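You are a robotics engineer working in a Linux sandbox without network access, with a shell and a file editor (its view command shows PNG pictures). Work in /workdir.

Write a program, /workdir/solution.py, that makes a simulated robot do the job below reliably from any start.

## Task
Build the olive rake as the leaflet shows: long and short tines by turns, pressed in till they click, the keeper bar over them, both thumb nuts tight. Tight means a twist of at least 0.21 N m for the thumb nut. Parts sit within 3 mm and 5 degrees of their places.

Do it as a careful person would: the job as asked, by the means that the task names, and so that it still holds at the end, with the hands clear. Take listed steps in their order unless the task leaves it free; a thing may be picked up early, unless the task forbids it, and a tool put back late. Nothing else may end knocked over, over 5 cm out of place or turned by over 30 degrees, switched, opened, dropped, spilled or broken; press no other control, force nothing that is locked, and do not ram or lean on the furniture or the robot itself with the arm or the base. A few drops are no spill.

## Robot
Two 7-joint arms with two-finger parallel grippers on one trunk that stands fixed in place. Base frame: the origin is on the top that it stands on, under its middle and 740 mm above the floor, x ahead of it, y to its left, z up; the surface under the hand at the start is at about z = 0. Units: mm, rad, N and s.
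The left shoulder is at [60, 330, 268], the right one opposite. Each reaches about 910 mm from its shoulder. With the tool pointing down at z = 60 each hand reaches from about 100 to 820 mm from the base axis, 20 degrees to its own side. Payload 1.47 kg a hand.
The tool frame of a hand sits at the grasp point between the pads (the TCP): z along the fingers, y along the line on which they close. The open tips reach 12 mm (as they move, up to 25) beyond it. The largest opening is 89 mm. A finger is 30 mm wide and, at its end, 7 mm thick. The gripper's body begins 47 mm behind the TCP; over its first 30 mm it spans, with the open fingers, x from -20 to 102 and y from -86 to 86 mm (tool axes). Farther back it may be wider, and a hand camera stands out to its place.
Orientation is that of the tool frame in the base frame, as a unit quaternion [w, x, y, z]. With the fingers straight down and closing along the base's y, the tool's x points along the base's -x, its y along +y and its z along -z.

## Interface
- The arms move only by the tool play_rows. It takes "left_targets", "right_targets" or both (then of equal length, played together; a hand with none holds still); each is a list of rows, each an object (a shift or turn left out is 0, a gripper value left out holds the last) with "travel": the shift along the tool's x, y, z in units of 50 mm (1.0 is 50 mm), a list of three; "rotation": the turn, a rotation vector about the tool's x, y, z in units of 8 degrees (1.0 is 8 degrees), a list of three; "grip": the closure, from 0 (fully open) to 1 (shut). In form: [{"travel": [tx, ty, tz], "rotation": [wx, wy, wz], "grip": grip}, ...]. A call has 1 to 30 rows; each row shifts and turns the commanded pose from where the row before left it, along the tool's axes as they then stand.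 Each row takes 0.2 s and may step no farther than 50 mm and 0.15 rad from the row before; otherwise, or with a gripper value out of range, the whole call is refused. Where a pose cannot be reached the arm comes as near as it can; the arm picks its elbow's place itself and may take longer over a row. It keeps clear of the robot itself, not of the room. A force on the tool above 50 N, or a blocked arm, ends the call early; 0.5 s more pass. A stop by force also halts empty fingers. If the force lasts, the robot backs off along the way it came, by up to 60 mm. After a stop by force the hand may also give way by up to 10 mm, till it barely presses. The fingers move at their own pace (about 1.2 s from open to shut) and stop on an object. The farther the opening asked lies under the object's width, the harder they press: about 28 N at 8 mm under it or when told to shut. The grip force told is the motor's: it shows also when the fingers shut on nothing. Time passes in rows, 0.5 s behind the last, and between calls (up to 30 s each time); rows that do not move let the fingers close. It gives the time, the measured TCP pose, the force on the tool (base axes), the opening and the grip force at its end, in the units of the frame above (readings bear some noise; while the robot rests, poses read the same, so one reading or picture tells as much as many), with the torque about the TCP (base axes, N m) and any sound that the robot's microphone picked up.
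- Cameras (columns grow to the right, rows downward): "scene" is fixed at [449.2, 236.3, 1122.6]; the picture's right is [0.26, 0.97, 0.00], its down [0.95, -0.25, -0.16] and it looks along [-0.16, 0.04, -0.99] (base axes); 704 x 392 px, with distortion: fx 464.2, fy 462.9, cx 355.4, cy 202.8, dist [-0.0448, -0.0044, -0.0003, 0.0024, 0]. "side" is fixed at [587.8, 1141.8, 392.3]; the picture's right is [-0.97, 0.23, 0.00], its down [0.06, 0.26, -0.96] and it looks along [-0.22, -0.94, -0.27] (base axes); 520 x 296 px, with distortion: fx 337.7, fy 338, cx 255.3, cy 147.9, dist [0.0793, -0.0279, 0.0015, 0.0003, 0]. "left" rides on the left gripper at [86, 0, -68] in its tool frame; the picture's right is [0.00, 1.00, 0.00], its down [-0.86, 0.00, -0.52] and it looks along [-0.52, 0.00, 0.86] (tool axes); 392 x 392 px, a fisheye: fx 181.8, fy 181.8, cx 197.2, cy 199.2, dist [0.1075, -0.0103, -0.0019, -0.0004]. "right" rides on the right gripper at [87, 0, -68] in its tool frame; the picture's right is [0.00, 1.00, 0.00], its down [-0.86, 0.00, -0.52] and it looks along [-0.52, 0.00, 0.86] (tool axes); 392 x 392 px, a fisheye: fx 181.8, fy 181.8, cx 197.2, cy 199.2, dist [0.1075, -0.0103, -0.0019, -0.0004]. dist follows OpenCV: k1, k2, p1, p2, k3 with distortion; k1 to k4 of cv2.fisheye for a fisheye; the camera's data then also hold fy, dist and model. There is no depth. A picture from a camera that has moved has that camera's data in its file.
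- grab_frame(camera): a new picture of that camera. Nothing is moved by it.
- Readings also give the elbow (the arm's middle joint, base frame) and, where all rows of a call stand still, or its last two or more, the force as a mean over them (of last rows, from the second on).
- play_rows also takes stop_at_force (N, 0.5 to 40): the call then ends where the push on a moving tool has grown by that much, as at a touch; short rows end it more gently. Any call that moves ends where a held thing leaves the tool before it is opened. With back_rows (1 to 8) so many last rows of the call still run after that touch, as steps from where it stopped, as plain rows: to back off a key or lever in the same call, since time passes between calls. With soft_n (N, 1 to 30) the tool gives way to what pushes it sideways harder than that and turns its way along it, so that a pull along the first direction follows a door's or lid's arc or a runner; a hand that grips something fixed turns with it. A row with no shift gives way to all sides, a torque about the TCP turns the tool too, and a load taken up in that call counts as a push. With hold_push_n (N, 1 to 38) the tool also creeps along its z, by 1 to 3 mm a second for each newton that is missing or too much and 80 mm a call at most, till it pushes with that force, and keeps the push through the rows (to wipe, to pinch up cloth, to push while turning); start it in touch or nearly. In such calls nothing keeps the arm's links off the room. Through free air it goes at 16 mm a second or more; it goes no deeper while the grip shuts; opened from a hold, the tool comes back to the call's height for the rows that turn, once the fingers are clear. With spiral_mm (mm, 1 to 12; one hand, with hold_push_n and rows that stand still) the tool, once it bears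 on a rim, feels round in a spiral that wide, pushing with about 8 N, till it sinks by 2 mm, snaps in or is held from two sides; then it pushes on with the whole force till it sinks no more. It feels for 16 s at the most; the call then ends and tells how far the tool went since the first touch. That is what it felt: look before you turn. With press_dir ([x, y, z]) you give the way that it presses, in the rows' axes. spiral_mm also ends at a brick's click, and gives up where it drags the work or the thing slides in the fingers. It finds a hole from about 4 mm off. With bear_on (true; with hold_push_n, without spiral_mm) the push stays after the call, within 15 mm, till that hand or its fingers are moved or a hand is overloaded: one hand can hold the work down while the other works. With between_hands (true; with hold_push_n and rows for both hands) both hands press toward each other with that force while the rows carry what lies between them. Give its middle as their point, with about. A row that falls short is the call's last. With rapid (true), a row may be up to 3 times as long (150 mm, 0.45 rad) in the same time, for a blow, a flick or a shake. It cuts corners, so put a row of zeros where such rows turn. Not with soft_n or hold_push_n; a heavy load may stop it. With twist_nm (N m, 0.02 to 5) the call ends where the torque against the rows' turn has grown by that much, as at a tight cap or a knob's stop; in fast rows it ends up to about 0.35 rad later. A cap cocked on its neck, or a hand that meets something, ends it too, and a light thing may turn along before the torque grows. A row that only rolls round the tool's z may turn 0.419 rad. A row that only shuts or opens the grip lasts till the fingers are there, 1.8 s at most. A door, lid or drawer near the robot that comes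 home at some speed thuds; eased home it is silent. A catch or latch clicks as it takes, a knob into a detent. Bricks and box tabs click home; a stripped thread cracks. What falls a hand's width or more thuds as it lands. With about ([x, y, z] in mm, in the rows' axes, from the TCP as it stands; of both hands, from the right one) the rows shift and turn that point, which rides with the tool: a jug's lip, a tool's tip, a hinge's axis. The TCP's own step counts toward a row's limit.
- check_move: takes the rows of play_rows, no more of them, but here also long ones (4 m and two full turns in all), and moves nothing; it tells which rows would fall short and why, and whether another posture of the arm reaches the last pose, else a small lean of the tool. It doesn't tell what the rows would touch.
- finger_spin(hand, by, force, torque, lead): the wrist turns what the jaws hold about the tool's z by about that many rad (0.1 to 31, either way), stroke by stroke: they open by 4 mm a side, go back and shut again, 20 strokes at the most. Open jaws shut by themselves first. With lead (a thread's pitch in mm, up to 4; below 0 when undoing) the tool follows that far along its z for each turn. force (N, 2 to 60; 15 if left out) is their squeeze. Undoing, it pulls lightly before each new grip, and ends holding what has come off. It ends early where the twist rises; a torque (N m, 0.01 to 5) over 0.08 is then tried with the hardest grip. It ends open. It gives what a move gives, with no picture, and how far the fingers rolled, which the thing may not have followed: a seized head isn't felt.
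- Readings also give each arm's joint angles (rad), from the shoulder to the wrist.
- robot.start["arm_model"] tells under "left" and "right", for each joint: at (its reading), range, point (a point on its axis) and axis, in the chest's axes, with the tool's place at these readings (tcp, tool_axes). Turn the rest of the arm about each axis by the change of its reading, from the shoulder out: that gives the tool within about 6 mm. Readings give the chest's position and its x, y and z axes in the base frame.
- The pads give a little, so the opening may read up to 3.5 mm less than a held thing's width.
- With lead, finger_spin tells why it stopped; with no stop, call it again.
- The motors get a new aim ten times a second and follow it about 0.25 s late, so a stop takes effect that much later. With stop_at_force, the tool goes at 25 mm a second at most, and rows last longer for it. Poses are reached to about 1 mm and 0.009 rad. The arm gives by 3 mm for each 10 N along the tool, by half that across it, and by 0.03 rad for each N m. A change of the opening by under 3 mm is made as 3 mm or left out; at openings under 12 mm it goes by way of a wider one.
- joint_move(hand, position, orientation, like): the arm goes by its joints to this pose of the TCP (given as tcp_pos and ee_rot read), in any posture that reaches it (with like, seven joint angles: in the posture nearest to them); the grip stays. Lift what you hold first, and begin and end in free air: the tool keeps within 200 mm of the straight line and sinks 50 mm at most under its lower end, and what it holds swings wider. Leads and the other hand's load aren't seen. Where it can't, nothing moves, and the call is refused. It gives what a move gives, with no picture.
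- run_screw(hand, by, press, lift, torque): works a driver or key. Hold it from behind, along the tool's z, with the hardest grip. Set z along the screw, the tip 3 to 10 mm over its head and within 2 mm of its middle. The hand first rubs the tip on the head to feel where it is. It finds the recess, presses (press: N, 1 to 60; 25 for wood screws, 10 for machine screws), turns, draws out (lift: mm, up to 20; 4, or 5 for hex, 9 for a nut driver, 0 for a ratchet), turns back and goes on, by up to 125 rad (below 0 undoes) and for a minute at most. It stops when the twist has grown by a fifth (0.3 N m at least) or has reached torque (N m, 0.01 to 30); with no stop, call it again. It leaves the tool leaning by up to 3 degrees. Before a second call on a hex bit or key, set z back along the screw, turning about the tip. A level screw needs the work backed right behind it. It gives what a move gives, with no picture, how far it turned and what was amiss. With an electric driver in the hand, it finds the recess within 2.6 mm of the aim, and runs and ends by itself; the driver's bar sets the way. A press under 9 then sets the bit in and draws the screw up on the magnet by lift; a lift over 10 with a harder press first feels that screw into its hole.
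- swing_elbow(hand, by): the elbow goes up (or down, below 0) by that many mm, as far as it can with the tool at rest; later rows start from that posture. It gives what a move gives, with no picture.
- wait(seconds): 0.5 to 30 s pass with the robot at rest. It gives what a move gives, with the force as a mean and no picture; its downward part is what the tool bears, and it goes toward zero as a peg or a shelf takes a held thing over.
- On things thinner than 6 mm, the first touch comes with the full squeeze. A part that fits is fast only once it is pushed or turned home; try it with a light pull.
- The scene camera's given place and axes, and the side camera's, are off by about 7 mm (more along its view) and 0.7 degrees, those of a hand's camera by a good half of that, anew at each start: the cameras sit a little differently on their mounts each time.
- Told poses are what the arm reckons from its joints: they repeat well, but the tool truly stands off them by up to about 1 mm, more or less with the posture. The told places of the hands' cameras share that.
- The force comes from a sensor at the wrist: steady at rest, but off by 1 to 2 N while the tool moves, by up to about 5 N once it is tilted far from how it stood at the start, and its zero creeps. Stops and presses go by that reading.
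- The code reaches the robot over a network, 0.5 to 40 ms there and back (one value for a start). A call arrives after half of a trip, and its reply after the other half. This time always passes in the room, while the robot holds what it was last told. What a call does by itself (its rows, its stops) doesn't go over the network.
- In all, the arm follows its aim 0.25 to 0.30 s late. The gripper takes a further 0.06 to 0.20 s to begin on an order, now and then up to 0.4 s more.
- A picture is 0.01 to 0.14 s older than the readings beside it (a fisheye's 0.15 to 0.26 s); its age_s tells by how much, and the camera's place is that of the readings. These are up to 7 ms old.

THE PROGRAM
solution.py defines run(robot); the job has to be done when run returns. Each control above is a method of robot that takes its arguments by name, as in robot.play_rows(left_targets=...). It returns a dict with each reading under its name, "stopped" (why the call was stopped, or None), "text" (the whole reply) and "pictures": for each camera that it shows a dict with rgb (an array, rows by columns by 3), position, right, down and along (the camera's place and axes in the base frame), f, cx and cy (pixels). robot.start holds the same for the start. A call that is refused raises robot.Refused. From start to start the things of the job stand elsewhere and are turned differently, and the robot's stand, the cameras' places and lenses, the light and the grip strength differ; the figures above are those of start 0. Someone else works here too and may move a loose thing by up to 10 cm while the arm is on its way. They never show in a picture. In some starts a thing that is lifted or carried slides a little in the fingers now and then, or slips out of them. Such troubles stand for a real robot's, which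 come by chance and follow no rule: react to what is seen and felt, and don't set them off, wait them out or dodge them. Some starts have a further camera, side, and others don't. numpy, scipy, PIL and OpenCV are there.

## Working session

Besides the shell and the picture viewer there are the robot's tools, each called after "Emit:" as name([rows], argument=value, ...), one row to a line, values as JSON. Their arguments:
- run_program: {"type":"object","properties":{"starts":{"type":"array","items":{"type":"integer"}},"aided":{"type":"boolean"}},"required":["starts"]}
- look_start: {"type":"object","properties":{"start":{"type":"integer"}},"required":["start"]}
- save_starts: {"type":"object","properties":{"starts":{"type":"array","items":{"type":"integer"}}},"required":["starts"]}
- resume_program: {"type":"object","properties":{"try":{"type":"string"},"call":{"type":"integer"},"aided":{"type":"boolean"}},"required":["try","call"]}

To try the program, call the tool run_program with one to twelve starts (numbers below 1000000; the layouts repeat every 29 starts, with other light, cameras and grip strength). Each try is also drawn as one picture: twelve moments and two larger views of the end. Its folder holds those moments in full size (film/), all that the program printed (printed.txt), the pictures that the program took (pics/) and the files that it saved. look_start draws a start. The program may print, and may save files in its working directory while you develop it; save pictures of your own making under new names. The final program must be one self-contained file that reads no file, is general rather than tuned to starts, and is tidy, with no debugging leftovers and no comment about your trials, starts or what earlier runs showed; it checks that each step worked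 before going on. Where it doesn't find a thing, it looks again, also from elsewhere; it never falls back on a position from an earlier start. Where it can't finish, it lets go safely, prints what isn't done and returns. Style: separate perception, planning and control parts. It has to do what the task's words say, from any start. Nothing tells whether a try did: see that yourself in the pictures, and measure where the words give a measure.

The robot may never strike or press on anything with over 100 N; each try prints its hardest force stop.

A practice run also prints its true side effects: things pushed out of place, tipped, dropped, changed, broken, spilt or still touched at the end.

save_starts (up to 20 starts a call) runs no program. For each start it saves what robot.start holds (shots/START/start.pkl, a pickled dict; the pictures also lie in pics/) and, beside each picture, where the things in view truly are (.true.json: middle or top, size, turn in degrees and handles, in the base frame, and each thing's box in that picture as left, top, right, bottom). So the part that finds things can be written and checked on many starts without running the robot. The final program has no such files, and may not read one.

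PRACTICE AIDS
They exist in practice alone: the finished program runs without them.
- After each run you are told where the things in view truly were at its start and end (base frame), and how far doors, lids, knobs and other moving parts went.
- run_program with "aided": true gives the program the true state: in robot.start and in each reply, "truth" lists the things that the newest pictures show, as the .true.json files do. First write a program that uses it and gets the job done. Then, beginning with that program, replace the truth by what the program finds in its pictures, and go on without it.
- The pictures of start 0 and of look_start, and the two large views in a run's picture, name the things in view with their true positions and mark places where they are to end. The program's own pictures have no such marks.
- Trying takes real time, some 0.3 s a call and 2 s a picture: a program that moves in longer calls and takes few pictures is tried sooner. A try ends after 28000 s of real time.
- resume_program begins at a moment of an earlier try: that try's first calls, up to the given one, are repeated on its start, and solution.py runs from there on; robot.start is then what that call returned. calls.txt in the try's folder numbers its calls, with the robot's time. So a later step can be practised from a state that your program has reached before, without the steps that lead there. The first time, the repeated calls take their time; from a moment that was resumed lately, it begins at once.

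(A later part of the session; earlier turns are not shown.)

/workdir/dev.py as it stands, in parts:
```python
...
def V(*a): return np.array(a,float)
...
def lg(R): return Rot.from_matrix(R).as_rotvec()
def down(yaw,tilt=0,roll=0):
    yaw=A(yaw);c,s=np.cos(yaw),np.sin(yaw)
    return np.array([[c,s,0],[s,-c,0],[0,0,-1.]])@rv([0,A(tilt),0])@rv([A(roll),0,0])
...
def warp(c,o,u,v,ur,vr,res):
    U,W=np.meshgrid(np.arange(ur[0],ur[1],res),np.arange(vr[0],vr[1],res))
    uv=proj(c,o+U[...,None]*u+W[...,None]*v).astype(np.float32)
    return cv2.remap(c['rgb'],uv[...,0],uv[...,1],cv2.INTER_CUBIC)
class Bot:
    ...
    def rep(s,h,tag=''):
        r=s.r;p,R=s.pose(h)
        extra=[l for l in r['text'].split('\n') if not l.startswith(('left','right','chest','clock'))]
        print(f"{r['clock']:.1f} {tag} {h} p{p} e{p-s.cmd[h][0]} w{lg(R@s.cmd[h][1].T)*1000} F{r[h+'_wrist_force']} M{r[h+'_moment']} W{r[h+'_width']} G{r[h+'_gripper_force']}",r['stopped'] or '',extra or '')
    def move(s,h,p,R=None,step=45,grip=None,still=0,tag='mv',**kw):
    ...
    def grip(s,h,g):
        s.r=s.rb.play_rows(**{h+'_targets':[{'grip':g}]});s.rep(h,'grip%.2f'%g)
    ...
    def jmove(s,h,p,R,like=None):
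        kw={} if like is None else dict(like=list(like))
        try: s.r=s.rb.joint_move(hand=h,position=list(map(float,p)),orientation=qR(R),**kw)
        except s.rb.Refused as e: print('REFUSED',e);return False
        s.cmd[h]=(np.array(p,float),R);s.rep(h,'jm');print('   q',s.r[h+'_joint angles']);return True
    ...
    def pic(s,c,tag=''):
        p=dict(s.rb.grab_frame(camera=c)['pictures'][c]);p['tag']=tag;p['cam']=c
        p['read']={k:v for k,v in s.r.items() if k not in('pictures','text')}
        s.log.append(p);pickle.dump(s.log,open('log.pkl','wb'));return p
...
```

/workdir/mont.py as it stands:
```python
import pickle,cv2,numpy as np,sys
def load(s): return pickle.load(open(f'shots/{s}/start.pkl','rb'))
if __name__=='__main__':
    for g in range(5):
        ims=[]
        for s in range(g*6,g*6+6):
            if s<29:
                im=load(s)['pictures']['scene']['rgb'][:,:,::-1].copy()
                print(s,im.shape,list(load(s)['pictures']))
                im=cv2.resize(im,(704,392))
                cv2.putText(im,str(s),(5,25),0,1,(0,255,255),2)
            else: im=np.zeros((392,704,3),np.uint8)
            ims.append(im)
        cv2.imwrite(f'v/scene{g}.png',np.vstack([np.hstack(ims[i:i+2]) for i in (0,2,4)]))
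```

View /workdir/v/a.png

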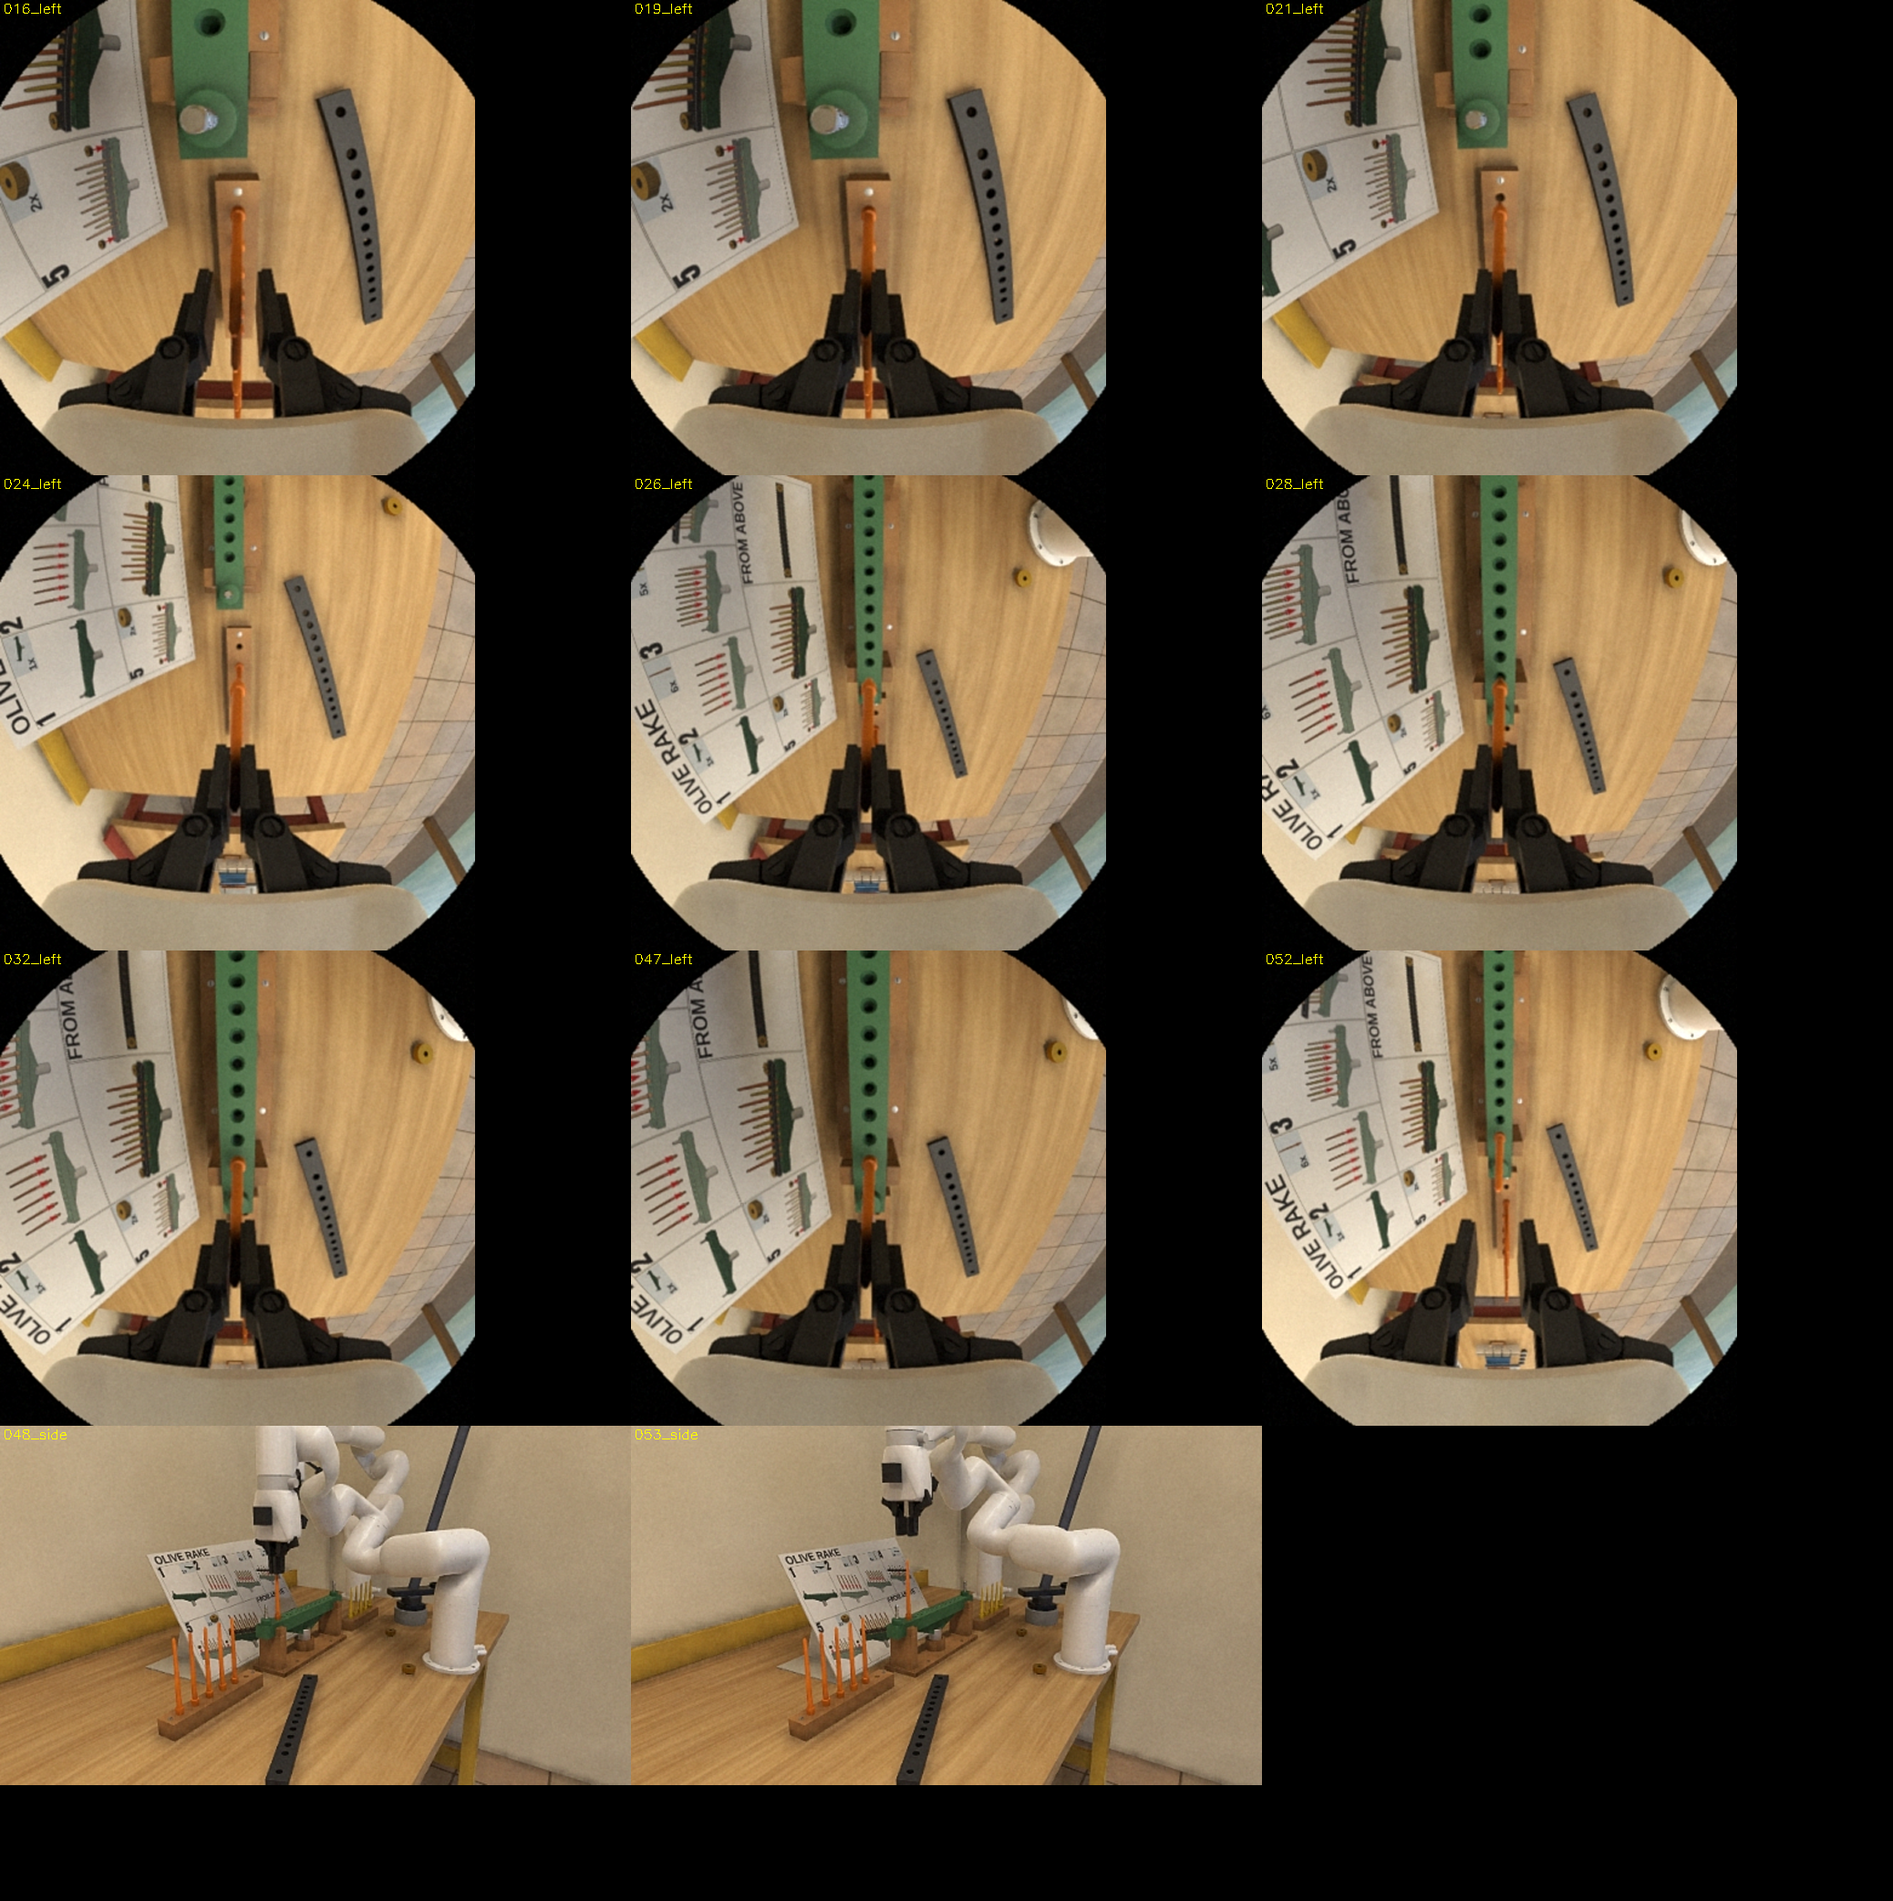

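```bash
cd /workdir; cat > m2.py <<'E'
from dev import *
from mont import load
ims=[]
for s,cam in [(2,'side'),(4,'side'),(6,'side'),(10,'side'),(0,'side'),(7,'side'),(4,'scene'),(9,'scene'),(10,'scene'),(5,'scene')]:
    c=load(s)['pictures'][cam]
    if cam=='side':
        d=-c['position'].copy();d[2]=0;d/=np.linalg.norm(d);r=np.cross(d,[0,0,1.])
        im=warp(c,V(0,0,0),V(1,0,0),V(0,0,-1),(-300,200),(-600,50),1.3)[:,:,::-1].copy()
        for x in range(-300,200,50): cv2.line(im,(int((x+300)/1.3),0),(int((x+300)/1.3),999),(255,255,0) if x else (0,0,255),1)
        for z in range(0,600,100): cv2.line(im,(0,int((600-z)/1.3)),(999,int((600-z)/1.3)),(255,255,0) if z else (0,0,255),1)
    else:
        im=warp(c,V(0,0,60),V(1,0,0),V(0,-1,0),(-300,200),(-325,325),1.3)[:,:,::-1].copy()
        for x in range(-300,200,50): cv2.line(im,(int((x+300)/1.3),0),(int((x+300)/1.3),999),(255,255,0) if x else (0,0,255),1)
        for z in range(-300,301,50): cv2.line(im,(0,int((325-z)/1.3)),(999,int((325-z)/1.3)),(255,255,0) if z else (0,0,255),1)
    ims.append(im);print(s,cam,c['position'])
cv2.imwrite('v/a.png',np.vstack([np.hstack(ims[:5]),np.hstack(ims[5:])]))
E
python3 m2.py
```

```text
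2 side [  679.9 -1039.9   381.7]
4 side [ 722.4 -874.   453.8]
6 side [  494.6 -1060.3   480.8]
10 side [ 612.7 1491.4  418.4]
0 side [ 587.8 1141.8  392.3]
7 side [ 635.7 1082.3  460.9]
4 scene [ 393.8  -67.6 1074.9]
9 scene [ 129.   378.1 1079.4]
10 scene [ 344.2  147.  1129.4]
5 scene [ 279.6 -272.1 1088.7]
```

View /workdir/v/a.png

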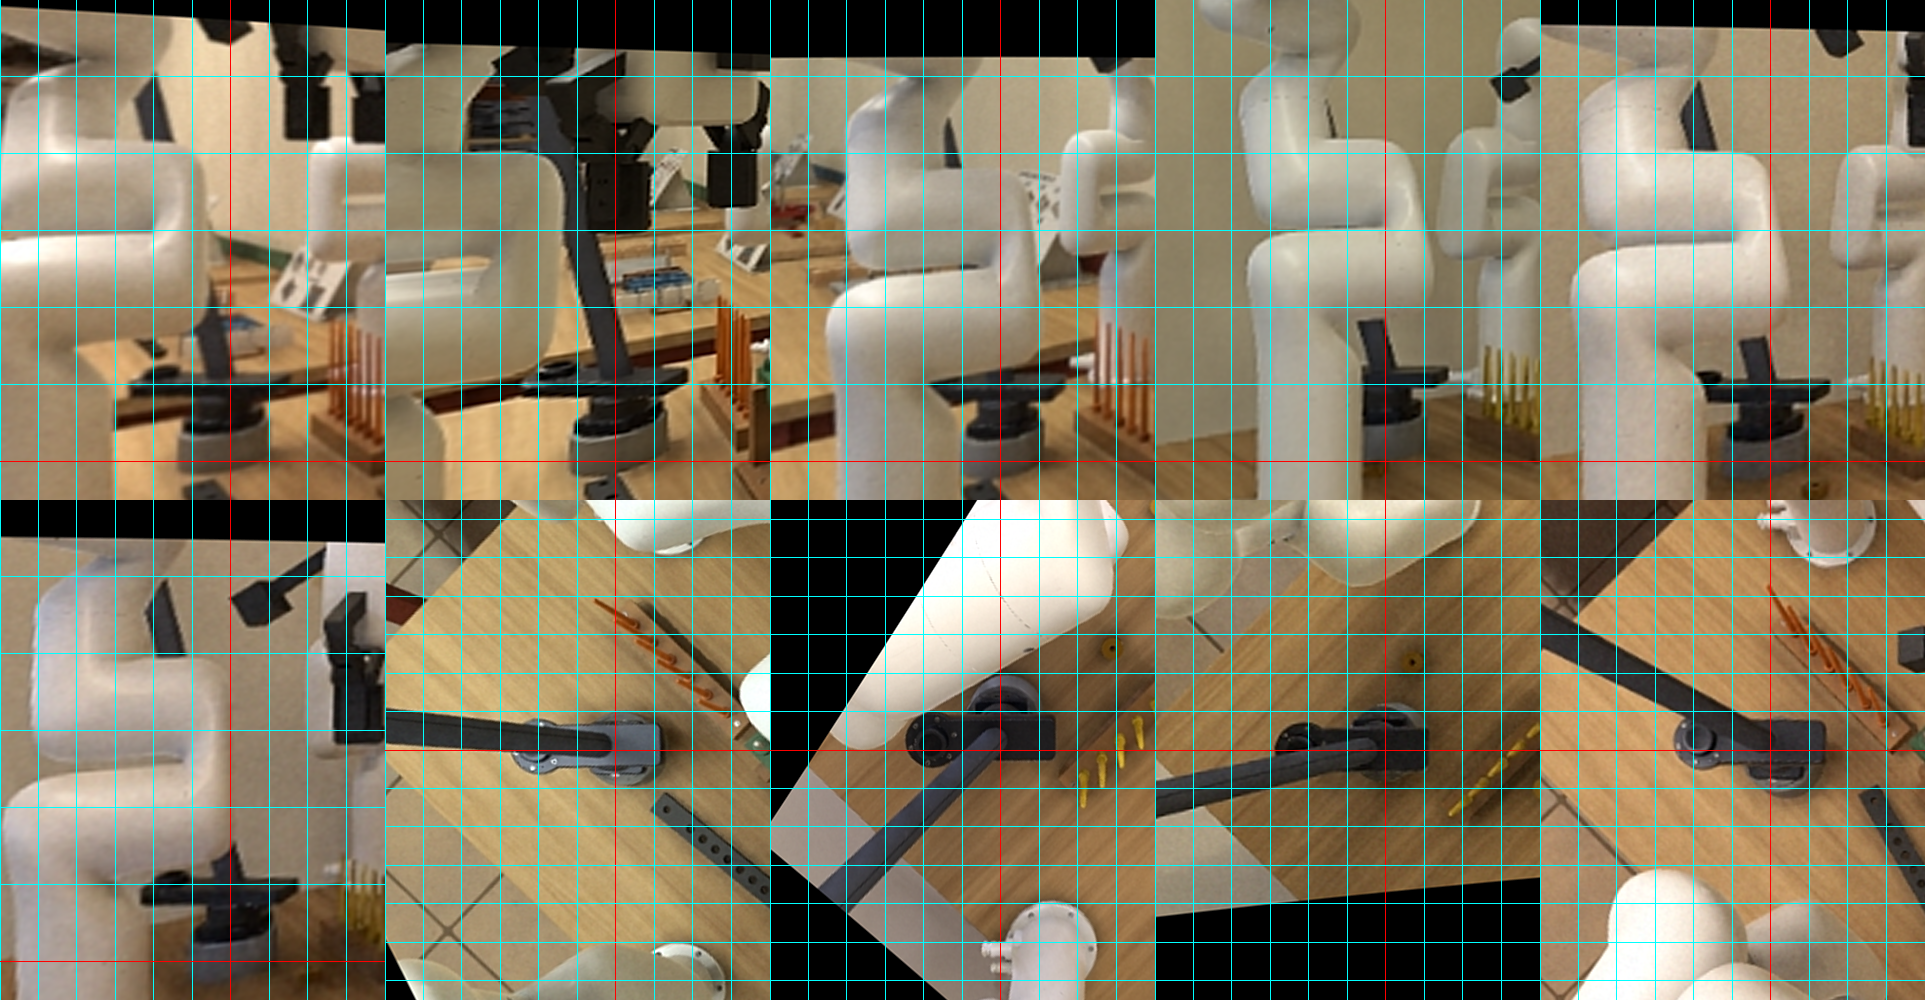

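```bash
cd /workdir; cat >> dev.py <<'E'
class Kin:
    def __init__(s,m,chest):
        s.at=np.array(m['at']);s.rng=np.array(m['range']);s.pt=np.array(m['point'])+chest;s.ax=np.array(m['axis']);s.ax/=np.linalg.norm(s.ax,axis=1)[:,None]
        s.tcp=np.array(m['tcp'])+chest;s.R=Rot.from_matrix(np.array(m['tool_axes']).T).as_matrix()
    def fk(s,q):
        R=np.eye(3);t=np.zeros(3);P=[];X=[]
        Rs=Rot.from_rotvec(s.ax*(q-s.at)[:,None]).as_matrix()
        for i in range(7):
            P.append(R@s.pt[i]+t);X.append(R@s.ax[i])
            t=t+R@(s.pt[i]-Rs[i]@s.pt[i]);R=R@Rs[i]
        return R@s.tcp+t,R@s.R,np.array(P),np.array(X)
    def ik(s,p,R):
        az=np.arctan2(*(p-s.pt[0])[1::-1]);q=np.array([az*s.ax[0,2],0,0,1.2,0,1.2,0.])
        q[6]=s.ax[0,2]*(np.angle(np.exp(1j*(az-np.arctan2(R[1,0],R[0,0])))))
        fr=[0,1,3,4,5,6]
        for _ in range(60):
            a,B,P,X=s.fk(q);e=np.r_[(p-a)/300,lg(R@B.T)]
            if np.abs(e).max()<1e-4: 
                q[6]=np.angle(np.exp(1j*q[6]));return q
            J=np.vstack([np.cross(X,a-P).T/300,X.T])[:,fr]
            d=np.linalg.solve(J.T@J+1e-4*np.eye(6),J.T@e);q[fr]+=d*min(1,.4/np.abs(d).max())
        return None
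def kins(st): return {h:Kin(st['arm_model'][h],np.array(st['chest position'])) for h in('left','right')}
E
python3 -c "
from dev import *
from mont import load
st=load(0);K=kins(st)
for h in K:
    print(K[h].fk(np.zeros(7)))
for p,y in [((382,184,260),45),((382,184,260),225),((660,477,160),45),((660,477,160),225),((37,-147,130),45),((37,-147,130),225),((179,355,25),0),((82,235,25),-80),((-16,192,25),-120),((-83,67,25),120),((225,172,25),-45)]:
    print(p,y,K['left'].ik(V(*p),down(y)))
for s in range(0,29,2): print(load(s)['left_tcp_pos'],load(s)['right_tcp_pos'],load(s)['left_joint angles'],load(s)['right_joint angles'],load(s)['chest position'])
"
cat > solution.py <<'E'
import sys; sys.path.insert(0,'/workdir')
from dev import *
def run(robot):
    b=Bot(robot);L='left';Rr='right';K=kins(robot.start)
    H=V(381.8,183.8,0);u=V(1,1,0)/2**.5;n=V(-1,1,0)/2**.5;Z=V(0,0,1)
    p,R=V(360,-500,400),down(-30);b.jmove(Rr,p,R,K[Rr].ik(p,R))
    p,R=H+Z*400,down(45);b.jmove(L,p,R,K[L].ik(p,R))
    b.grip(L,.75)
    def q(): print('     q',b.r['left_joint angles'],b.r['left_elbow'])
    jobs=[(235+34*i,160,-110+44*i) for i in range(6)]+[(-242-34*i,130,88-44*i) for i in range(5)]
    for ru,z,hu in jobs:
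        T=H+u*ru+n*10;P=H+u*hu
        b.move(L,T+Z*410,R);q()
        b.move(L,T+Z*(z+40))
        b.move(L,T+Z*z,stop_at_force=5)
        b.grip(L,1)
        b.move(L,T+Z*(z+25),step=12)
        b.move(L,T+Z*410)
        b.move(L,P+Z*410);q()
        b.move(L,P+Z*(z+88+24),stop_at_force=8 if z<150 else None) if z<150 else b.move(L,P+Z*(z+88+24))
        b.move(L,P+Z*(z+88-3),step=3,stop_at_force=4)
        b.move(L,b.cmd[L][0]-Z*14,step=2,stop_at_force=24)
        if hu==88: b.pic(L);b.pic('side')
        b.grip(L,.8)
        b.move(L,P+Z*410)
    b.pic('side');b.pic('scene')
E
```

```text
(array([ -40.92,  329.83, 1150.43]), array([[-1.,  0., -0.],
       [-0., -1., -0.],
       [-0., -0.,  1.]]), array([[  60.2 ,  329.9 ,  268.1 ],
       [  60.2 ,  329.9 ,  268.1 ],
       [  60.25,  329.89,  561.12],
       [ 112.67,  329.94,  561.09],
       [  35.05,  329.92,  903.62],
       [  35.05,  329.92,  903.62],
       [ -40.91,  329.88, 1000.63]]), array([[ 0.,  0., -1.],
       [ 0.,  1.,  0.],
       [-0.,  0., -1.],
       [-0.,  1., -0.],
       [ 0.,  0., -1.],
       [-0.,  1.,  0.],
       [ 0.,  0., -1.]]))
(array([ -40.63, -330.15, 1150.42]), array([[-1.,  0.,  0.],
       [-0., -1., -0.],
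       [ 0., -0.,  1.]]), array([[  60.2 , -330.1 ,  268.1 ],
       [  60.2 , -330.1 ,  268.1 ],
       [  60.16, -330.13,  561.16],
       [ 112.73, -330.08,  561.14],
       [  35.26, -330.12,  903.59],
       [  35.26, -330.12,  903.59],
       [ -40.7 , -330.13, 1000.62]]), array([[ 0.,  0.,  1.],
       [-0.,  1.,  0.],
       [ 0.,  0.,  1.],
       [-0.,  1.,  0.],
       [ 0., -0.,  1.],
       [ 0.,  1.,  0.],
       [ 0., -0.,  1.]]))
(382, 184, 260) 45 [ 0.43 -0.42  0.    2.35 -0.    1.2   1.21]
(382, 184, 260) 225 [ 0.43 -0.42  0.    2.35 -0.    1.2  -1.93]
(660, 477, 160) 45 [-0.24  0.56  0.    1.47  0.    1.11  0.54]
(660, 477, 160) 225 [-0.24  0.56  0.    1.47  0.    1.11 -2.6 ]
(37, -147, 130) 45 [ 1.62  0.15  0.    2.16 -0.    0.83  2.4 ]
(37, -147, 130) 225 [ 1.62  0.15  0.    2.16 -0.    0.83 -0.74]
(179, 355, 25) 0 None
(82, 235, 25) -80 None
(-16, 192, 25) -120 [ 2.08 -0.84  0.    3.35 -0.    0.63 -0.02]
(-83, 67, 25) 120 [ 2.07 -0.08  0.    2.86 -0.    0.36 -2.12]
(225, 172, 25) -45 [ 0.76 -0.33  0.    3.1  -0.    0.37 -0.02]
[356.0, 394.1, 417.7] [462.3, 25.9, 350.2] [-0.869, -0.607, 0.407, 1.977, 0.23, 1.73, 2.648] [0.593, 0.216, 0.155, 1.424, -0.033, 1.503, -2.395] [0.2, -0.1, 268.1]
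[315.3, -57.3, 411.3] [355.6, -399.2, 408.0] [0.794, -0.009, 0.192, 1.524, 0.002, 1.625, -2.155] [-0.988, -0.644, 0.466, 2.007, 0.276, 1.723, 2.576] [0.2, -0.0, 268.0]
[387.8, -51.8, 328.2] [408.8, -446.9, 396.7] [0.696, 0.084, 0.173, 1.655, -0.014, 1.403, -2.269] [-0.993, -0.408, 0.506, 1.895, 0.188, 1.607, 2.621] [0.0, -0.0, 267.9]
[390.8, -24.8, 421.3] [362.4, -405.4, 433.4] [0.654, 0.084, 0.18, 1.386, -0.016, 1.674, -2.311] [-0.979, -0.576, 0.456, 1.895, 0.246, 1.768, 2.602] [-0.0, -0.0, 268.0]
[390.3, -29.8, 304.8] [391.9, -487.2, 370.5] [0.855, 0.03, -0.028, 1.785, 0.0, 1.325, -2.316] [-1.094, -0.428, 0.497, 1.99, 0.199, 1.536, 2.498] [0.1, -0.0, 268.1]
[379.7, 412.2, 377.8] [462.7, 8.7, 362.5] [-0.88, -0.553, 0.436, 2.059, 0.223, 1.592, 2.644] [0.524, 0.185, 0.204, 1.433, -0.038, 1.527, -2.417] [-0.1, 0.0, 268.0]
[387.3, -58.1, 330.5] [342.0, -456.4, 335.4] [0.707, 0.101, 0.173, 1.628, -0.017, 1.414, -2.258] [-0.967, -0.637, 0.384, 2.25, 0.227, 1.496, 2.473] [-0.2, -0.2, 268.1]
[362.0, 378.9, 377.1] [386.9, 62.0, 366.9] [-0.955, -0.686, 0.504, 2.11, 0.312, 1.649, 2.621] [0.806, 0.124, 0.075, 1.494, -0.009, 1.524, -2.26] [-0.1, -0.1, 268.0]
[368.0, 524.9, 350.6] [318.8, 31.6, 366.6] [-1.044, -0.417, 0.375, 2.065, 0.15, 1.471, 2.429] [0.857, -0.106, 0.086, 1.761, 0.009, 1.487, -2.199] [-0.1, 0.0, 268.0]
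[349.7, 408.0, 395.3] [318.7, 27.5, 371.3] [-0.874, -0.635, 0.386, 2.066, 0.227, 1.67, 2.606] [0.86, -0.117, 0.079, 1.759, 0.009, 1.497, -2.206] [-0.1, 0.0, 268.0]
[369.2, 436.0, 333.0] [318.2, 35.2, 380.1] [-0.846, -0.567, 0.38, 2.217, 0.202, 1.463, 2.597] [0.86, -0.091, 0.089, 1.705, 0.009, 1.527, -2.194] [-0.1, -0.0, 268.0]
[316.8, -49.5, 405.6] [366.5, -486.9, 358.7] [0.785, -0.033, 0.185, 1.567, 0.005, 1.607, -2.171] [-1.044, -0.504, 0.422, 2.093, 0.199, 1.515, 2.459] [0.1, 0.0, 267.9]
[317.6, 470.9, 397.0] [316.5, 49.7, 410.5] [-0.74, -0.595, 0.154, 2.08, 0.086, 1.651, 2.538] [0.895, -0.028, 0.079, 1.548, 0.002, 1.623, -2.168] [0.1, 0.0, 268.0]
[390.0, -31.2, 330.4] [314.4, -430.5, 404.3] [0.803, 0.035, 0.028, 1.707, -0.002, 1.401, -2.313] [-0.951, -0.702, 0.333, 2.087, 0.215, 1.726, 2.484] [-0.1, -0.1, 267.9]
[446.2, 492.4, 386.6] [390.7, 27.0, 360.7] [-1.274, -0.262, 0.74, 1.777, 0.175, 1.56, 2.588] [0.75, 0.035, 0.073, 1.62, -0.002, 1.485, -2.316] [-0.2, 0.2, 268.1]
```

Emit:
run_program(starts=[0])

```text
start 0: the program ran to its end; ended at 281 s after 139 calls; force stops 1, the hardest at 87 N; side effects: none; picture: runs/006_start0/film.png
truly, at the start (base frame, mm): keeper bar middle [462.0, 499.0, 6.0], turned -111.0 degrees; long tine middle [661.0, 477.0, 89.0], turned -135.0 degrees; long tine middle [637.0, 453.0, 89.0], turned -135.0 degrees; long tine middle [613.0, 429.0, 89.0], turned -135.0 degrees; long tine middle [589.0, 405.0, 89.0], turned -135.0 degrees; long tine middle [565.0, 381.0, 89.0], turned -135.0 degrees; long tine middle [541.0, 357.0, 89.0], turned -135.0 degrees; short tine middle [204.0, 20.0, 69.0], turned -135.0 degrees; short tine middle [180.0, -4.0, 69.0], turned -135.0 degrees; short tine middle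 [156.0, -28.0, 69.0], turned -135.0 degrees; short tine middle [132.0, -52.0, 69.0], turned -135.0 degrees; short tine middle [107.0, -76.0, 69.0], turned -135.0 degrees; thumb nut middle [179.0, 355.0, 8.0], turned 128.0 degrees; thumb nut middle [115.0, 111.0, 8.0], turned -156.0 degrees; leaflet middle [547.0, 100.0, 133.0], turned -132.0 degrees; rake head middle [382.0, 184.0, 88.0], turned -135.0 degrees
truly, at the end (base frame, mm): keeper bar middle [462.0, 499.0, 6.0], turned -111.0 degrees; long tine middle [661.0, 477.0, 89.0], turned -135.0 degrees; long tine middle [429.0, 230.0, 177.0], turned -144.0 degrees; long tine middle [398.0, 199.0, 177.0], turned -135.0 degrees; long tine middle [367.0, 168.0, 177.0], turned -135.0 degrees; long tine middle [336.0, 137.0, 177.0], turned -135.0 degrees; long tine middle [304.0, 106.0, 177.0], turned -135.0 degrees; short tine middle [204.0, 20.0, 69.0], turned -135.0 degrees; short tine middle [441.0, 168.0, 6.0], turned 139.0 degrees; short tine middle [382.0, 184.0, 157.0], turned -122.0 degrees; short tine middle [351.0, 152.0, 157.0], turned -135.0 degrees; short tine middle [320.0, 121.0, 158.0], turned -134.0 degrees; thumb nut middle [179.0, 355.0, 8.0], turned 128.0 degrees; thumb nut middle [115.0, 111.0, 8.0], turned -156.0 degrees; rake head middle [382.0, 184.0, 88.0], turned -135.0 degrees; leaflet middle [547.0, 100.0, 133.0], turned -132.0 degrees
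w[ 1.85  0.77 -1.36] F[-0.1, 0.5, 0.3] M[-0.08, -0.02, 0.0] W18.1 G0.0  ['stops so far: 1, the hardest at 87 N']
259.8 mv left p[107.2 -76.3 129.6] e[-0.24  0.12 -0.4 ] w[0.   0.   0.49] F[0.0, 0.1, 0.4] M[-0.02, 0.01, 0.01] W18.1 G0.1  ['stops so far: 1, the hardest at 87 N']
261.2 grip1.00 left p[107.1 -76.3 129.6] e[-0.34  0.12 -0.4 ] w[0.   0.   0.49] F[0.1, 0.2, 0.4] M[-0.03, 0.02, 0.01] W6.3 G26.9  ['stops so far: 1, the hardest at 87 N']
262.3 mv left p[106.3 -75.8 155.1] e[-1.14  0.62  0.1 ] w[0.   0.   0.49] F[0.0, 0.1, 0.3] M[-0.02, -0.01, 0.0] W6.3 G27.0  ['stops so far: 1, the hardest at 87 N']
264.1 mv left p[106.9 -74.8 410.3] e[-0.54  1.62  0.3 ] w[0.   0.   0.49] F[0.0, -0.2, -0.2] M[0.02, -0.01, 0.0] W6.3 G27.0  ['stops so far: 1, the hardest at 87 N']
266.1 mv left p[318.5 123.  409.7] e[-1.07  1.43 -0.3 ] w[0.   0.   0.49] F[0.1, 0.0, -0.1] M[0.0, 0.01, 0.0] W6.3 G26.8  ['stops so far: 1, the hardest at 87 N']
     q [0.33, -0.471, 0.241, 1.95, 0.108, 1.651, 1.339] [-27.0, 347.0, 551.7]
273.4 mv left p[318.7 122.5 241.6] e[-0.87  0.93 -0.4 ] w[0.   0.   0.49] F[-0.2, 0.1, 0.2] M[-0.02, -0.04, 0.0] W6.3 G27.1  ['stops so far: 1, the hardest at 87 N']
275.8 mv left p[319.  121.6 219. ] e[-0.57  0.03  4.  ] w[ 0.77 -1.85  0.49] F[0.3, -0.4, 0.8] M[-0.05, -0.06, 0.01] W6.3 G27.4 stopped in row 9 (left hand): the force on the tool changed by as much as was asked; the commanded pose now lies on the row's line, as far along as the tool got ['stops so far: 1, the hardest at 87 N', "stopped in row 9 (left hand): the force on the tool changed by as much as was asked; the commanded pose now lies on the row's line, as far along as the tool got"]
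278.3 mv left p[321.1 119.8 218.6] e[ 2.1 -1.8 13.6] w[-4.01 -5.99 -1.85] F[-1.3, 1.3, 2.6] M[0.04, 0.09, 0.0] W6.3 G27.6 stopped in row 7 (left hand): the force on the tool changed by as much as was asked; the commanded pose now lies on the row's line, as far along as the tool got ['stops so far: 1, the hardest at 87 N', "stopped in row 7 (left hand): the force on the tool changed by as much as was asked; the commanded pose now lies on the row's line, as far along as the tool got"]
279.5 grip0.80 left p[322.1 119.5 218.4] e[ 1.  -0.3 -0.2] w[0. 0. 0.] F[-0.1, 0.2, 0.2] M[-0.03, -0.02, 0.0] W18.1 G0.2  ['stops so far: 1, the hardest at 87 N']
281.1 mv left p[319.4 122.1 410. ] e[-0.17  0.53  0.  ] w[-2.93 -3.38 -0.01] F[0.1, 0.4, 0.3] M[-0.06, 0.03, 0.01] W18.1 G0.0  ['stops so far: 1, the hardest at 87 N']
```

```bash
cd /workdir; sed -i "s/if not l.startswith(('left','right','chest','clock'))\]/if not l.startswith(('left','right','chest','clock','stop'))]/; s/r\['stopped'\] or '',extra/(r['stopped'] or '')[:60],extra/" dev.py; sed -e "s/\['stops so far[^']*'\]//; s/(left hand): the force on the tool changed.*//" runs/006_start0/printed.txt | cut -c1-260 | sed -n '1,16p;58,112p'
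```

```text
2.4 jm right p[ 482.  -295.3  395.9] e[122.  204.7  -4.1] w[ -64.06   28.74 1615.18] F[-0.2, 0.0, -0.5] M[0.02, -0.02, 0.03] W88.8 G0.0 stopped (right hand): the force on the tool passed its limit at 87 N (the readings are from after the stop); the commanded p
   q [0.005, -0.178, 0.098, 1.754, -0.042, 1.546, -0.988]
4.8 jm left p[382.1 183.7 400.2] e[ 0.3 -0.1  0.2] w[ 0.77 -1.85 -7.67] F[0.3, 0.3, -0.1] M[-0.05, 0.05, 0.0] W88.8 G0.1  
   q [0.449, -0.387, -0.016, 1.929, -0.007, 1.602, 1.213]
6.6 grip0.75 left p[382.1 184.  400.1] e[0.3 0.2 0.1] w[ 0.    0.   -1.36] F[0.4, 0.4, -0.1] M[-0.06, 0.07, 0.0] W22.5 G0.1  
8.3 mv left p[540.7 357.7 410.1] e[-0.2   0.66  0.1 ] w[-0.77  1.85 -1.36] F[0.2, 0.1, -0.1] M[0.0, 0.02, 0.0] W22.5 G0.1  
     q [0.243, 0.061, -0.318, 1.447, 0.019, 1.639, 0.712] [130.1, 329.8, 556.9]
9.9 mv left p[541.3 357.1 200.2] e[0.4  0.06 0.2 ] w[ 0.    0.   -1.36] F[0.4, 0.2, 0.3] M[-0.04, 0.05, 0.0] W22.5 G0.0  
12.1 mv left p[540.5 357.1 159.7] e[-0.4   0.06 -0.3 ] w[ 0.    0.   -1.36] F[-0.1, 0.4, 0.0] M[-0.06, -0.01, 0.0] W22.5 G0.0  
13.4 grip1.00 left p[540.5 357.1 159.7] e[-0.4   0.06 -0.3 ] w[ 0.    0.   -1.36] F[0.0, 0.3, 0.1] M[-0.05, -0.01, 0.0] W6.3 G27.6  
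14.6 mv left p[540.4 357.  185.2] e[-0.5  -0.04  0.2 ] w[ 0.    0.   -1.36] F[0.2, 0.3, 0.0] M[-0.04, 0.02, 0.0] W6.3 G26.7  
16.2 mv left p[540.6 357.9 410. ] e[-0.3   0.86  0.  ] w[ 1.85  0.77 -1.36] F[0.2, 0.0, -0.2] M[-0.01, 0.02, 0.0] W6.3 G26.9  
19.1 mv left p[304.4 106.6 409.7] e[ 0.38  0.58 -0.3 ] w[ 0.    0.   -1.36] F[0.2, 0.0, -0.2] M[0.0, 0.03, 0.0] W6.3 G27.3  
     q [0.51, -0.461, 0.161, 1.95, 0.072, 1.648, 1.443] [-16.9, 364.0, 554.1]
21.3 mv left p[303.6 106.8 272.8] e[-0.42  0.78  0.8 ] w[ 0.    0.   -1.36] F[0.4, 0.2, -0.3] M[-0.03, 0.06, 0.0] W6.3 G27.3  
23.8 mv left p[304.1 106.4 249. ] e[0.08 0.38 4.  ] w[-1.85 -0.77 -1.36] F[0.3, 0.0, 0.9] M[-0.09, 0.01, 0.0] W6.3 G27.0 stopped in row 9 
90.3 mv left p[398.4 199.2 248.4] e[ 1.04 -0.16  3.4 ] w[ 0.32  4.46 -3.97] F[0.3, 0.2, 0.5] M[-0.03, 0.03, 0.0] W6.3 G27.0 stopped in row 9 
92.7 mv left p[399.  198.2 247.4] e[ 0.6 -1.  13. ] w[ 4.46 -0.33 -0.01] F[-0.3, 0.7, 1.0] M[0.09, 0.08, 0.0] W6.3 G27.1 stopped in row 7 
93.7 grip0.80 left p[398.  198.6 247.1] e[-1.   0.4 -0.3] w[0. 0. 0.] F[0.1, 0.0, 0.0] M[0.01, 0.02, 0.0] W18.1 G0.0  
95.1 mv left p[396.  200.3 410.4] e[-1.36  0.94  0.4 ] w[-1.84 -0.76  0.76] F[0.3, 0.0, 0.0] M[0.01, 0.04, 0.0] W18.1 G0.1  
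98.0 mv left p[635.3 454.3 409.8] e[-1.77  1.09 -0.2 ] w[ 1.85  0.77 -3.97] F[0.0, 0.1, -0.1] M[-0.01, 0.0, 0.0] W18.1 G0.1  
     q [-0.072, 0.621, -0.339, 0.653, 0.202, 1.89, 0.496] [268.9, 362.0, 478.1]
100.4 mv left p[635.  454.2 201.1] e[-2.07  0.99  1.1 ] w[ 1.85  0.77 -3.97] F[0.2, 0.1, -0.1] M[-0.02, 0.02, 0.0] W18.1 G0.0  
103.4 mv left p[635.5 454.5 159.9] e[-1.57  1.29 -0.1 ] w[ 1.85  0.77 -5.82] F[0.0, 0.0, -0.1] M[-0.01, -0.01, 0.0] W18.1 G0.0  
104.9 grip1.00 left p[635.5 454.5 159.8] e[-1.57  1.29 -0.2 ] w[1.85 0.77 3.11] F[0.0, 0.0, -0.1] M[0.01, 0.0, 0.0] W6.3 G27.2  
106.1 mv left p[635.3 454.3 184.4] e[-1.77  1.09 -0.6 ] w[1.85 0.77 4.95] F[0.0, 0.1, -0.2] M[-0.02, 0.01, 0.0] W6.3 G27.1  
107.7 mv left p[634.8 455.1 408.9] e[-2.27  1.89 -1.1 ] w[1.08 2.61 4.95] F[0.3, 0.2, -0.5] M[-0.02, 0.05, 0.01] W6.3 G27.1  
109.8 mv left p[426.  231.8 410.2] e[-2.47  1.33  0.2 ] w[1.85 0.77 4.95] F[0.4, 0.5, -0.3] M[-0.07, 0.05, 0.0] W6.3 G27.4  
     q [0.403, -0.297, -0.112, 1.819, -0.033, 1.62, 1.086] [28.9, 349.9, 562.8]
111.2 mv left p[426.8 231.5 272.2] e[-1.67  1.03  0.2 ] w[0.   0.   4.95] F[0.2, 0.3, -0.2] M[-0.05, 0.02, 0.0] W6.3 G26.8  
113.7 mv left p[427.1 230.9 249.1] e[-1.37  0.43  4.1 ] w[1.85 0.77 4.95] F[0.6, -0.3, 0.3] M[0.03, 0.03, 0.0] W6.3 G27.2 stopped in row 9 
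115.6 mv left p[428.7 230.6 247.7] e[ 1.6 -0.3 12.6] w[ -4.3  -10.46  -1.85] F[-3.2, 1.0, 20.5] M[0.02, 0.2, -0.02] W6.3 G27.5  ['heard: snap', 'stops so far: 1, the hardest at 87 N']
117.2 grip0.80 left p[428.8 230.4 247.6] e[ 1.7 -0.5 12.5] w[-3.23 -7.85 -1.85] F[0.1, 0.0, 0.1] M[-0.01, 0.02, 0.0] W18.1 G0.0  
118.6 mv left p[427.3 232.1 409.5] e[-1.17  1.63 -0.5 ] w[0. 0. 0.] F[0.3, 0.0, -0.6] M[0.0, 0.04, 0.0] W18.1 G0.1  
121.0 mv left p[642.6 458.2 408.4] e[-18.51 -19.05  -1.6 ] w[-1.85 -0.77 -3.97] F[0.2, 0.3, -0.1] M[-0.04, 0.03, 0.0] W18.1 G0.0  
     q [-0.143, 0.766, -0.316, 0.391, 0.241, 1.998, 0.508] [293.9, 380.1, 444.1]
122.9 mv left p[643.  457.5 198.6] e[-18.11 -19.75  -1.4 ] w[-3.38  2.93 -5.82] F[0.2, 0.3, 0.2] M[-0.03, 0.02, 0.0] W18.1 G0.1  
125.0 mv left p[642.3 457.6 157.9] e[-18.81 -19.65  -2.1 ] w[-3.38  2.93 -5.82] F[0.0, 0.4, 0.0] M[-0.05, 0.01, 0.0] W18.1 G0.0  
126.2 grip1.00 left p[642.3 457.6 157.8] e[-18.81 -19.65  -2.2 ] w[-3.38  2.93 -5.82] F[0.2, 0.3, -0.1] M[-0.04, 0.03, 0.0] W0.0 G22.6  
127.4 mv left p[641.9 457.4 183.1] e[-19.21 -19.85  -1.9 ] w[-2.61  1.08 -3.97] F[0.1, 0.4, -0.3] M[-0.05, 0.03, 0.0] W0.0 G23.2  
129.4 mv left p[642.1 458.6 407.9] e[-19.01 -18.65  -2.1 ] w[-0.77  1.85 -3.97] F[0.2, 0.3, -0.1] M[-0.03, 0.03, 0.0] W0.0 G22.6  
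131.6 mv left p[439.9 243.5 408.9] e[-19.68 -18.08  -1.1 ] w[-0.77  1.85 -5.82] F[0.2, 0.3, 0.1] M[-0.05, 0.04, 0.01] W0.0 G22.8  
     q [0.318, -0.264, -0.079, 1.792, -0.017, 1.613, 1.023] [36.9, 341.9, 565.0]
133.0 mv left p[439.9 243.7 270.1] e[-19.68 -17.88  -1.9 ] w[-1.53  3.7  -5.82] F[0.9, 0.2, -0.1] M[0.01, 0.04, 0.01] W0.0 G22.6  
135.4 mv left p[440.4 243.8 244. ] e[-19.18 -17.78  -1.  ] w[-2.61  1.08 -5.82] F[0.7, 0.7, 0.7] M[-0.03, 0.02, 0.0] W0.0 G22.4  
137.3 mv left p[440.6 243.6 230.7] e[-18.98 -17.98  -0.3 ] w[-1.85 -0.77 -3.97] F[2.3, 2.3, 1.9] M[-0.02, 0.02, 0.0] W0.0 G22.0  
138.5 grip0.80 left p[439.9 243.  229.8] e[-19.68 -18.58  -1.2 ] w[-1.85 -0.77 -3.97] F[0.1, 0.1, 0.0] M[-0.02, 0.02, 0.01] W18.1 G0.0  
139.9 mv left p[439.4 244.1 409.4] e[-20.18 -17.48  -0.6 ] w[-3.69 -1.53 -3.97] F[0.3, 0.1, 0.0] M[-0.01, 0.05, 0.0] W18.1 G0.2  
142.2 mv left p[182.4   2.7 409.5] e[-21.21 -17.05  -0.5 ] w[-1.85 -0.77 -3.97] F[0.1, 0.3, 0.4] M[-0.04, 0.02, 0.0] W18.1 G0.1  
     q [0.518, -0.469, 0.49, 1.899, 0.216, 1.66, 1.765] [-31.2, 354.0, 550.1]
144.0 mv left p[182.3   2.8 170.4] e[-21.31 -16.95   0.4 ] w[-0.77  1.85 -3.97] F[0.0, 0.1, 0.1] M[-0.03, 0.0, 0.0] W18.1 G0.0  
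146.1 mv left p[182.8   2.5 130.1] e[-20.81 -17.25   0.1 ] w[-1.85 -0.77 -3.97] F[0.2, 0.2, 0.6] M[-0.03, 0.04, 0.0] W18.1 G0.1  
147.5 grip1.00 left p[182.7   2.5 130.1] e[-20.91 -17.25   0.1 ] w[-1.85 -0.77 -3.97] F[0.2, 0.2, 0.5] M[-0.02, 0.04, 0.0] W6.3 G27.3  
148.7 mv left p[182.5   2.8 154.9] e[-21.11 -16.95  -0.1 ] w[-1.85 -0.77 -3.97] F[0.3, 0.2, 0.1] M[-0.02, 0.04, 0.0] W6.3 G27.5  
150.4 mv left p[182.9   3.5 409.6] e[-20.71 -16.25  -0.4 ] w[-1.85 -0.77 -1.36] F[0.0, 0.0, -0.2] M[0.01, 0.0, 0.0] W6.3 G27.2  
153.4 mv left p[423.7 227.5 408.4] e[-20.33 -18.53  -1.6 ] w[-0.77  1.85 -3.97] F[0.4, -0.2, -0.1] M[0.02, 0.06, 0.0] W6.3 G27.2  
     q [0.312, -0.302, -0.031, 1.831, -0.007, 1.613, 1.065] [24.9, 343.0, 563.0]
159.9 mv left p[424.  226.9 272.2] e[-20.03 -19.13  30.2 ] w[-1.85 -0.77 -3.97] F[0.7, 0.4, 0.6] M[-0.05, -0.02, 0.0] W6.3 G27.3 stopped in row 4 
161.0 mv left p[424.1 227.3 272.2] e[-19.93 -18.73  57.2 ] w[0. 0. 0.] F[0.9, 0.5, 1.0] M[-0.01, -0.04, 0.0] W6.3 G27.0 stopped in row 3 
163.0 mv left p[425.4 226.6 267.8] e[ 1.3 -0.7  9.6] w[ -1.74 -11.53   0.01] F[-1.8, 1.5, 15.1] M[0.02, 0.02, 0.02] W6.3 G27.4  
164.7 grip0.80 left p[424.8 227.  266.8] e[ 0.7 -0.3  8.6] w[-0.65 -8.92  0.01] F[0.1, 0.4, 0.2] M[-0.05, 0.02, 0.0] W18.1 G0.0  
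166.0 mv left p[442.9 246.1 409.3] e[-1.13  0.07 -0.7 ] w[1.85 0.76 2.61] F[0.2, 0.2, -0.1] M[-0.02, 0.03, 0.0] W18.1 G0.1  
169.2 mv left p[180.3  -2.9 410.9] e[0.73 1.39 0.9 ] w[ 0.77 -1.85 -3.97] F[0.0, 0.1, 0.1] M[-0.02, -0.01, 0.0] W18.1 G0.0  
     q [0.52, -0.454, 0.504, 1.881, 0.213, 1.66, 1.782] [-28.1, 351.0, 552.1]
171.7 mv left p[179.3  -4.2 170.2] e[-0.27  0.09  0.2 ] w[ 0.77 -1.85 -3.97] F[0.0, 0.4, 0.0] M[-0.06, 0.01, 0.0] W18.1 G0.1  
173.9 mv left p[179.3  -4.  130.4] e[-0.27  0.29  0.4 ] w[ 0.77 -1.85 -3.97] F[-0.1, 0.4, 0.2] M[-0.06, -0.01, 0.0] W18.1 G0.2  
175.1 grip1.00 left p[179.2  -4.1 130.4] e[-0.37  0.19  0.4 ] w[ 0.    0.   -3.97] F[0.0, 0.4, 0.3] M[-0.06, 0.0, 0.01] W0.0 G22.5  
176.2 mv left p[179.1  -4.  156.1] e[-0.47  0.29  1.1 ] w[-1.85 -0.77 -5.82] F[0.2, 0.3, 0.5] M[-0.04, 0.03, 0.0] W0.0 G22.5  
178.0 mv left p[179.6  -3.4 410.4] e[0.03 0.89 0.4 ] w[-1.85 -0.77 -3.97] F[-0.2, 0.3, 0.4] M[-0.04, -0.04, 0.0] W0.0 G22.7  
180.3 mv left p[413.2 216.3 409.9] e[ 0.29  1.39 -0.1 ] w[-1.53  3.7  -1.36] F[-0.4, -0.2, -0.1] M[0.02, -0.05, 0.01] W0.0 G22.6  
     q [0.33, -0.321, -0.016, 1.843, -0.003, 1.623, 1.1] [20.0, 344.9, 563.0]
```

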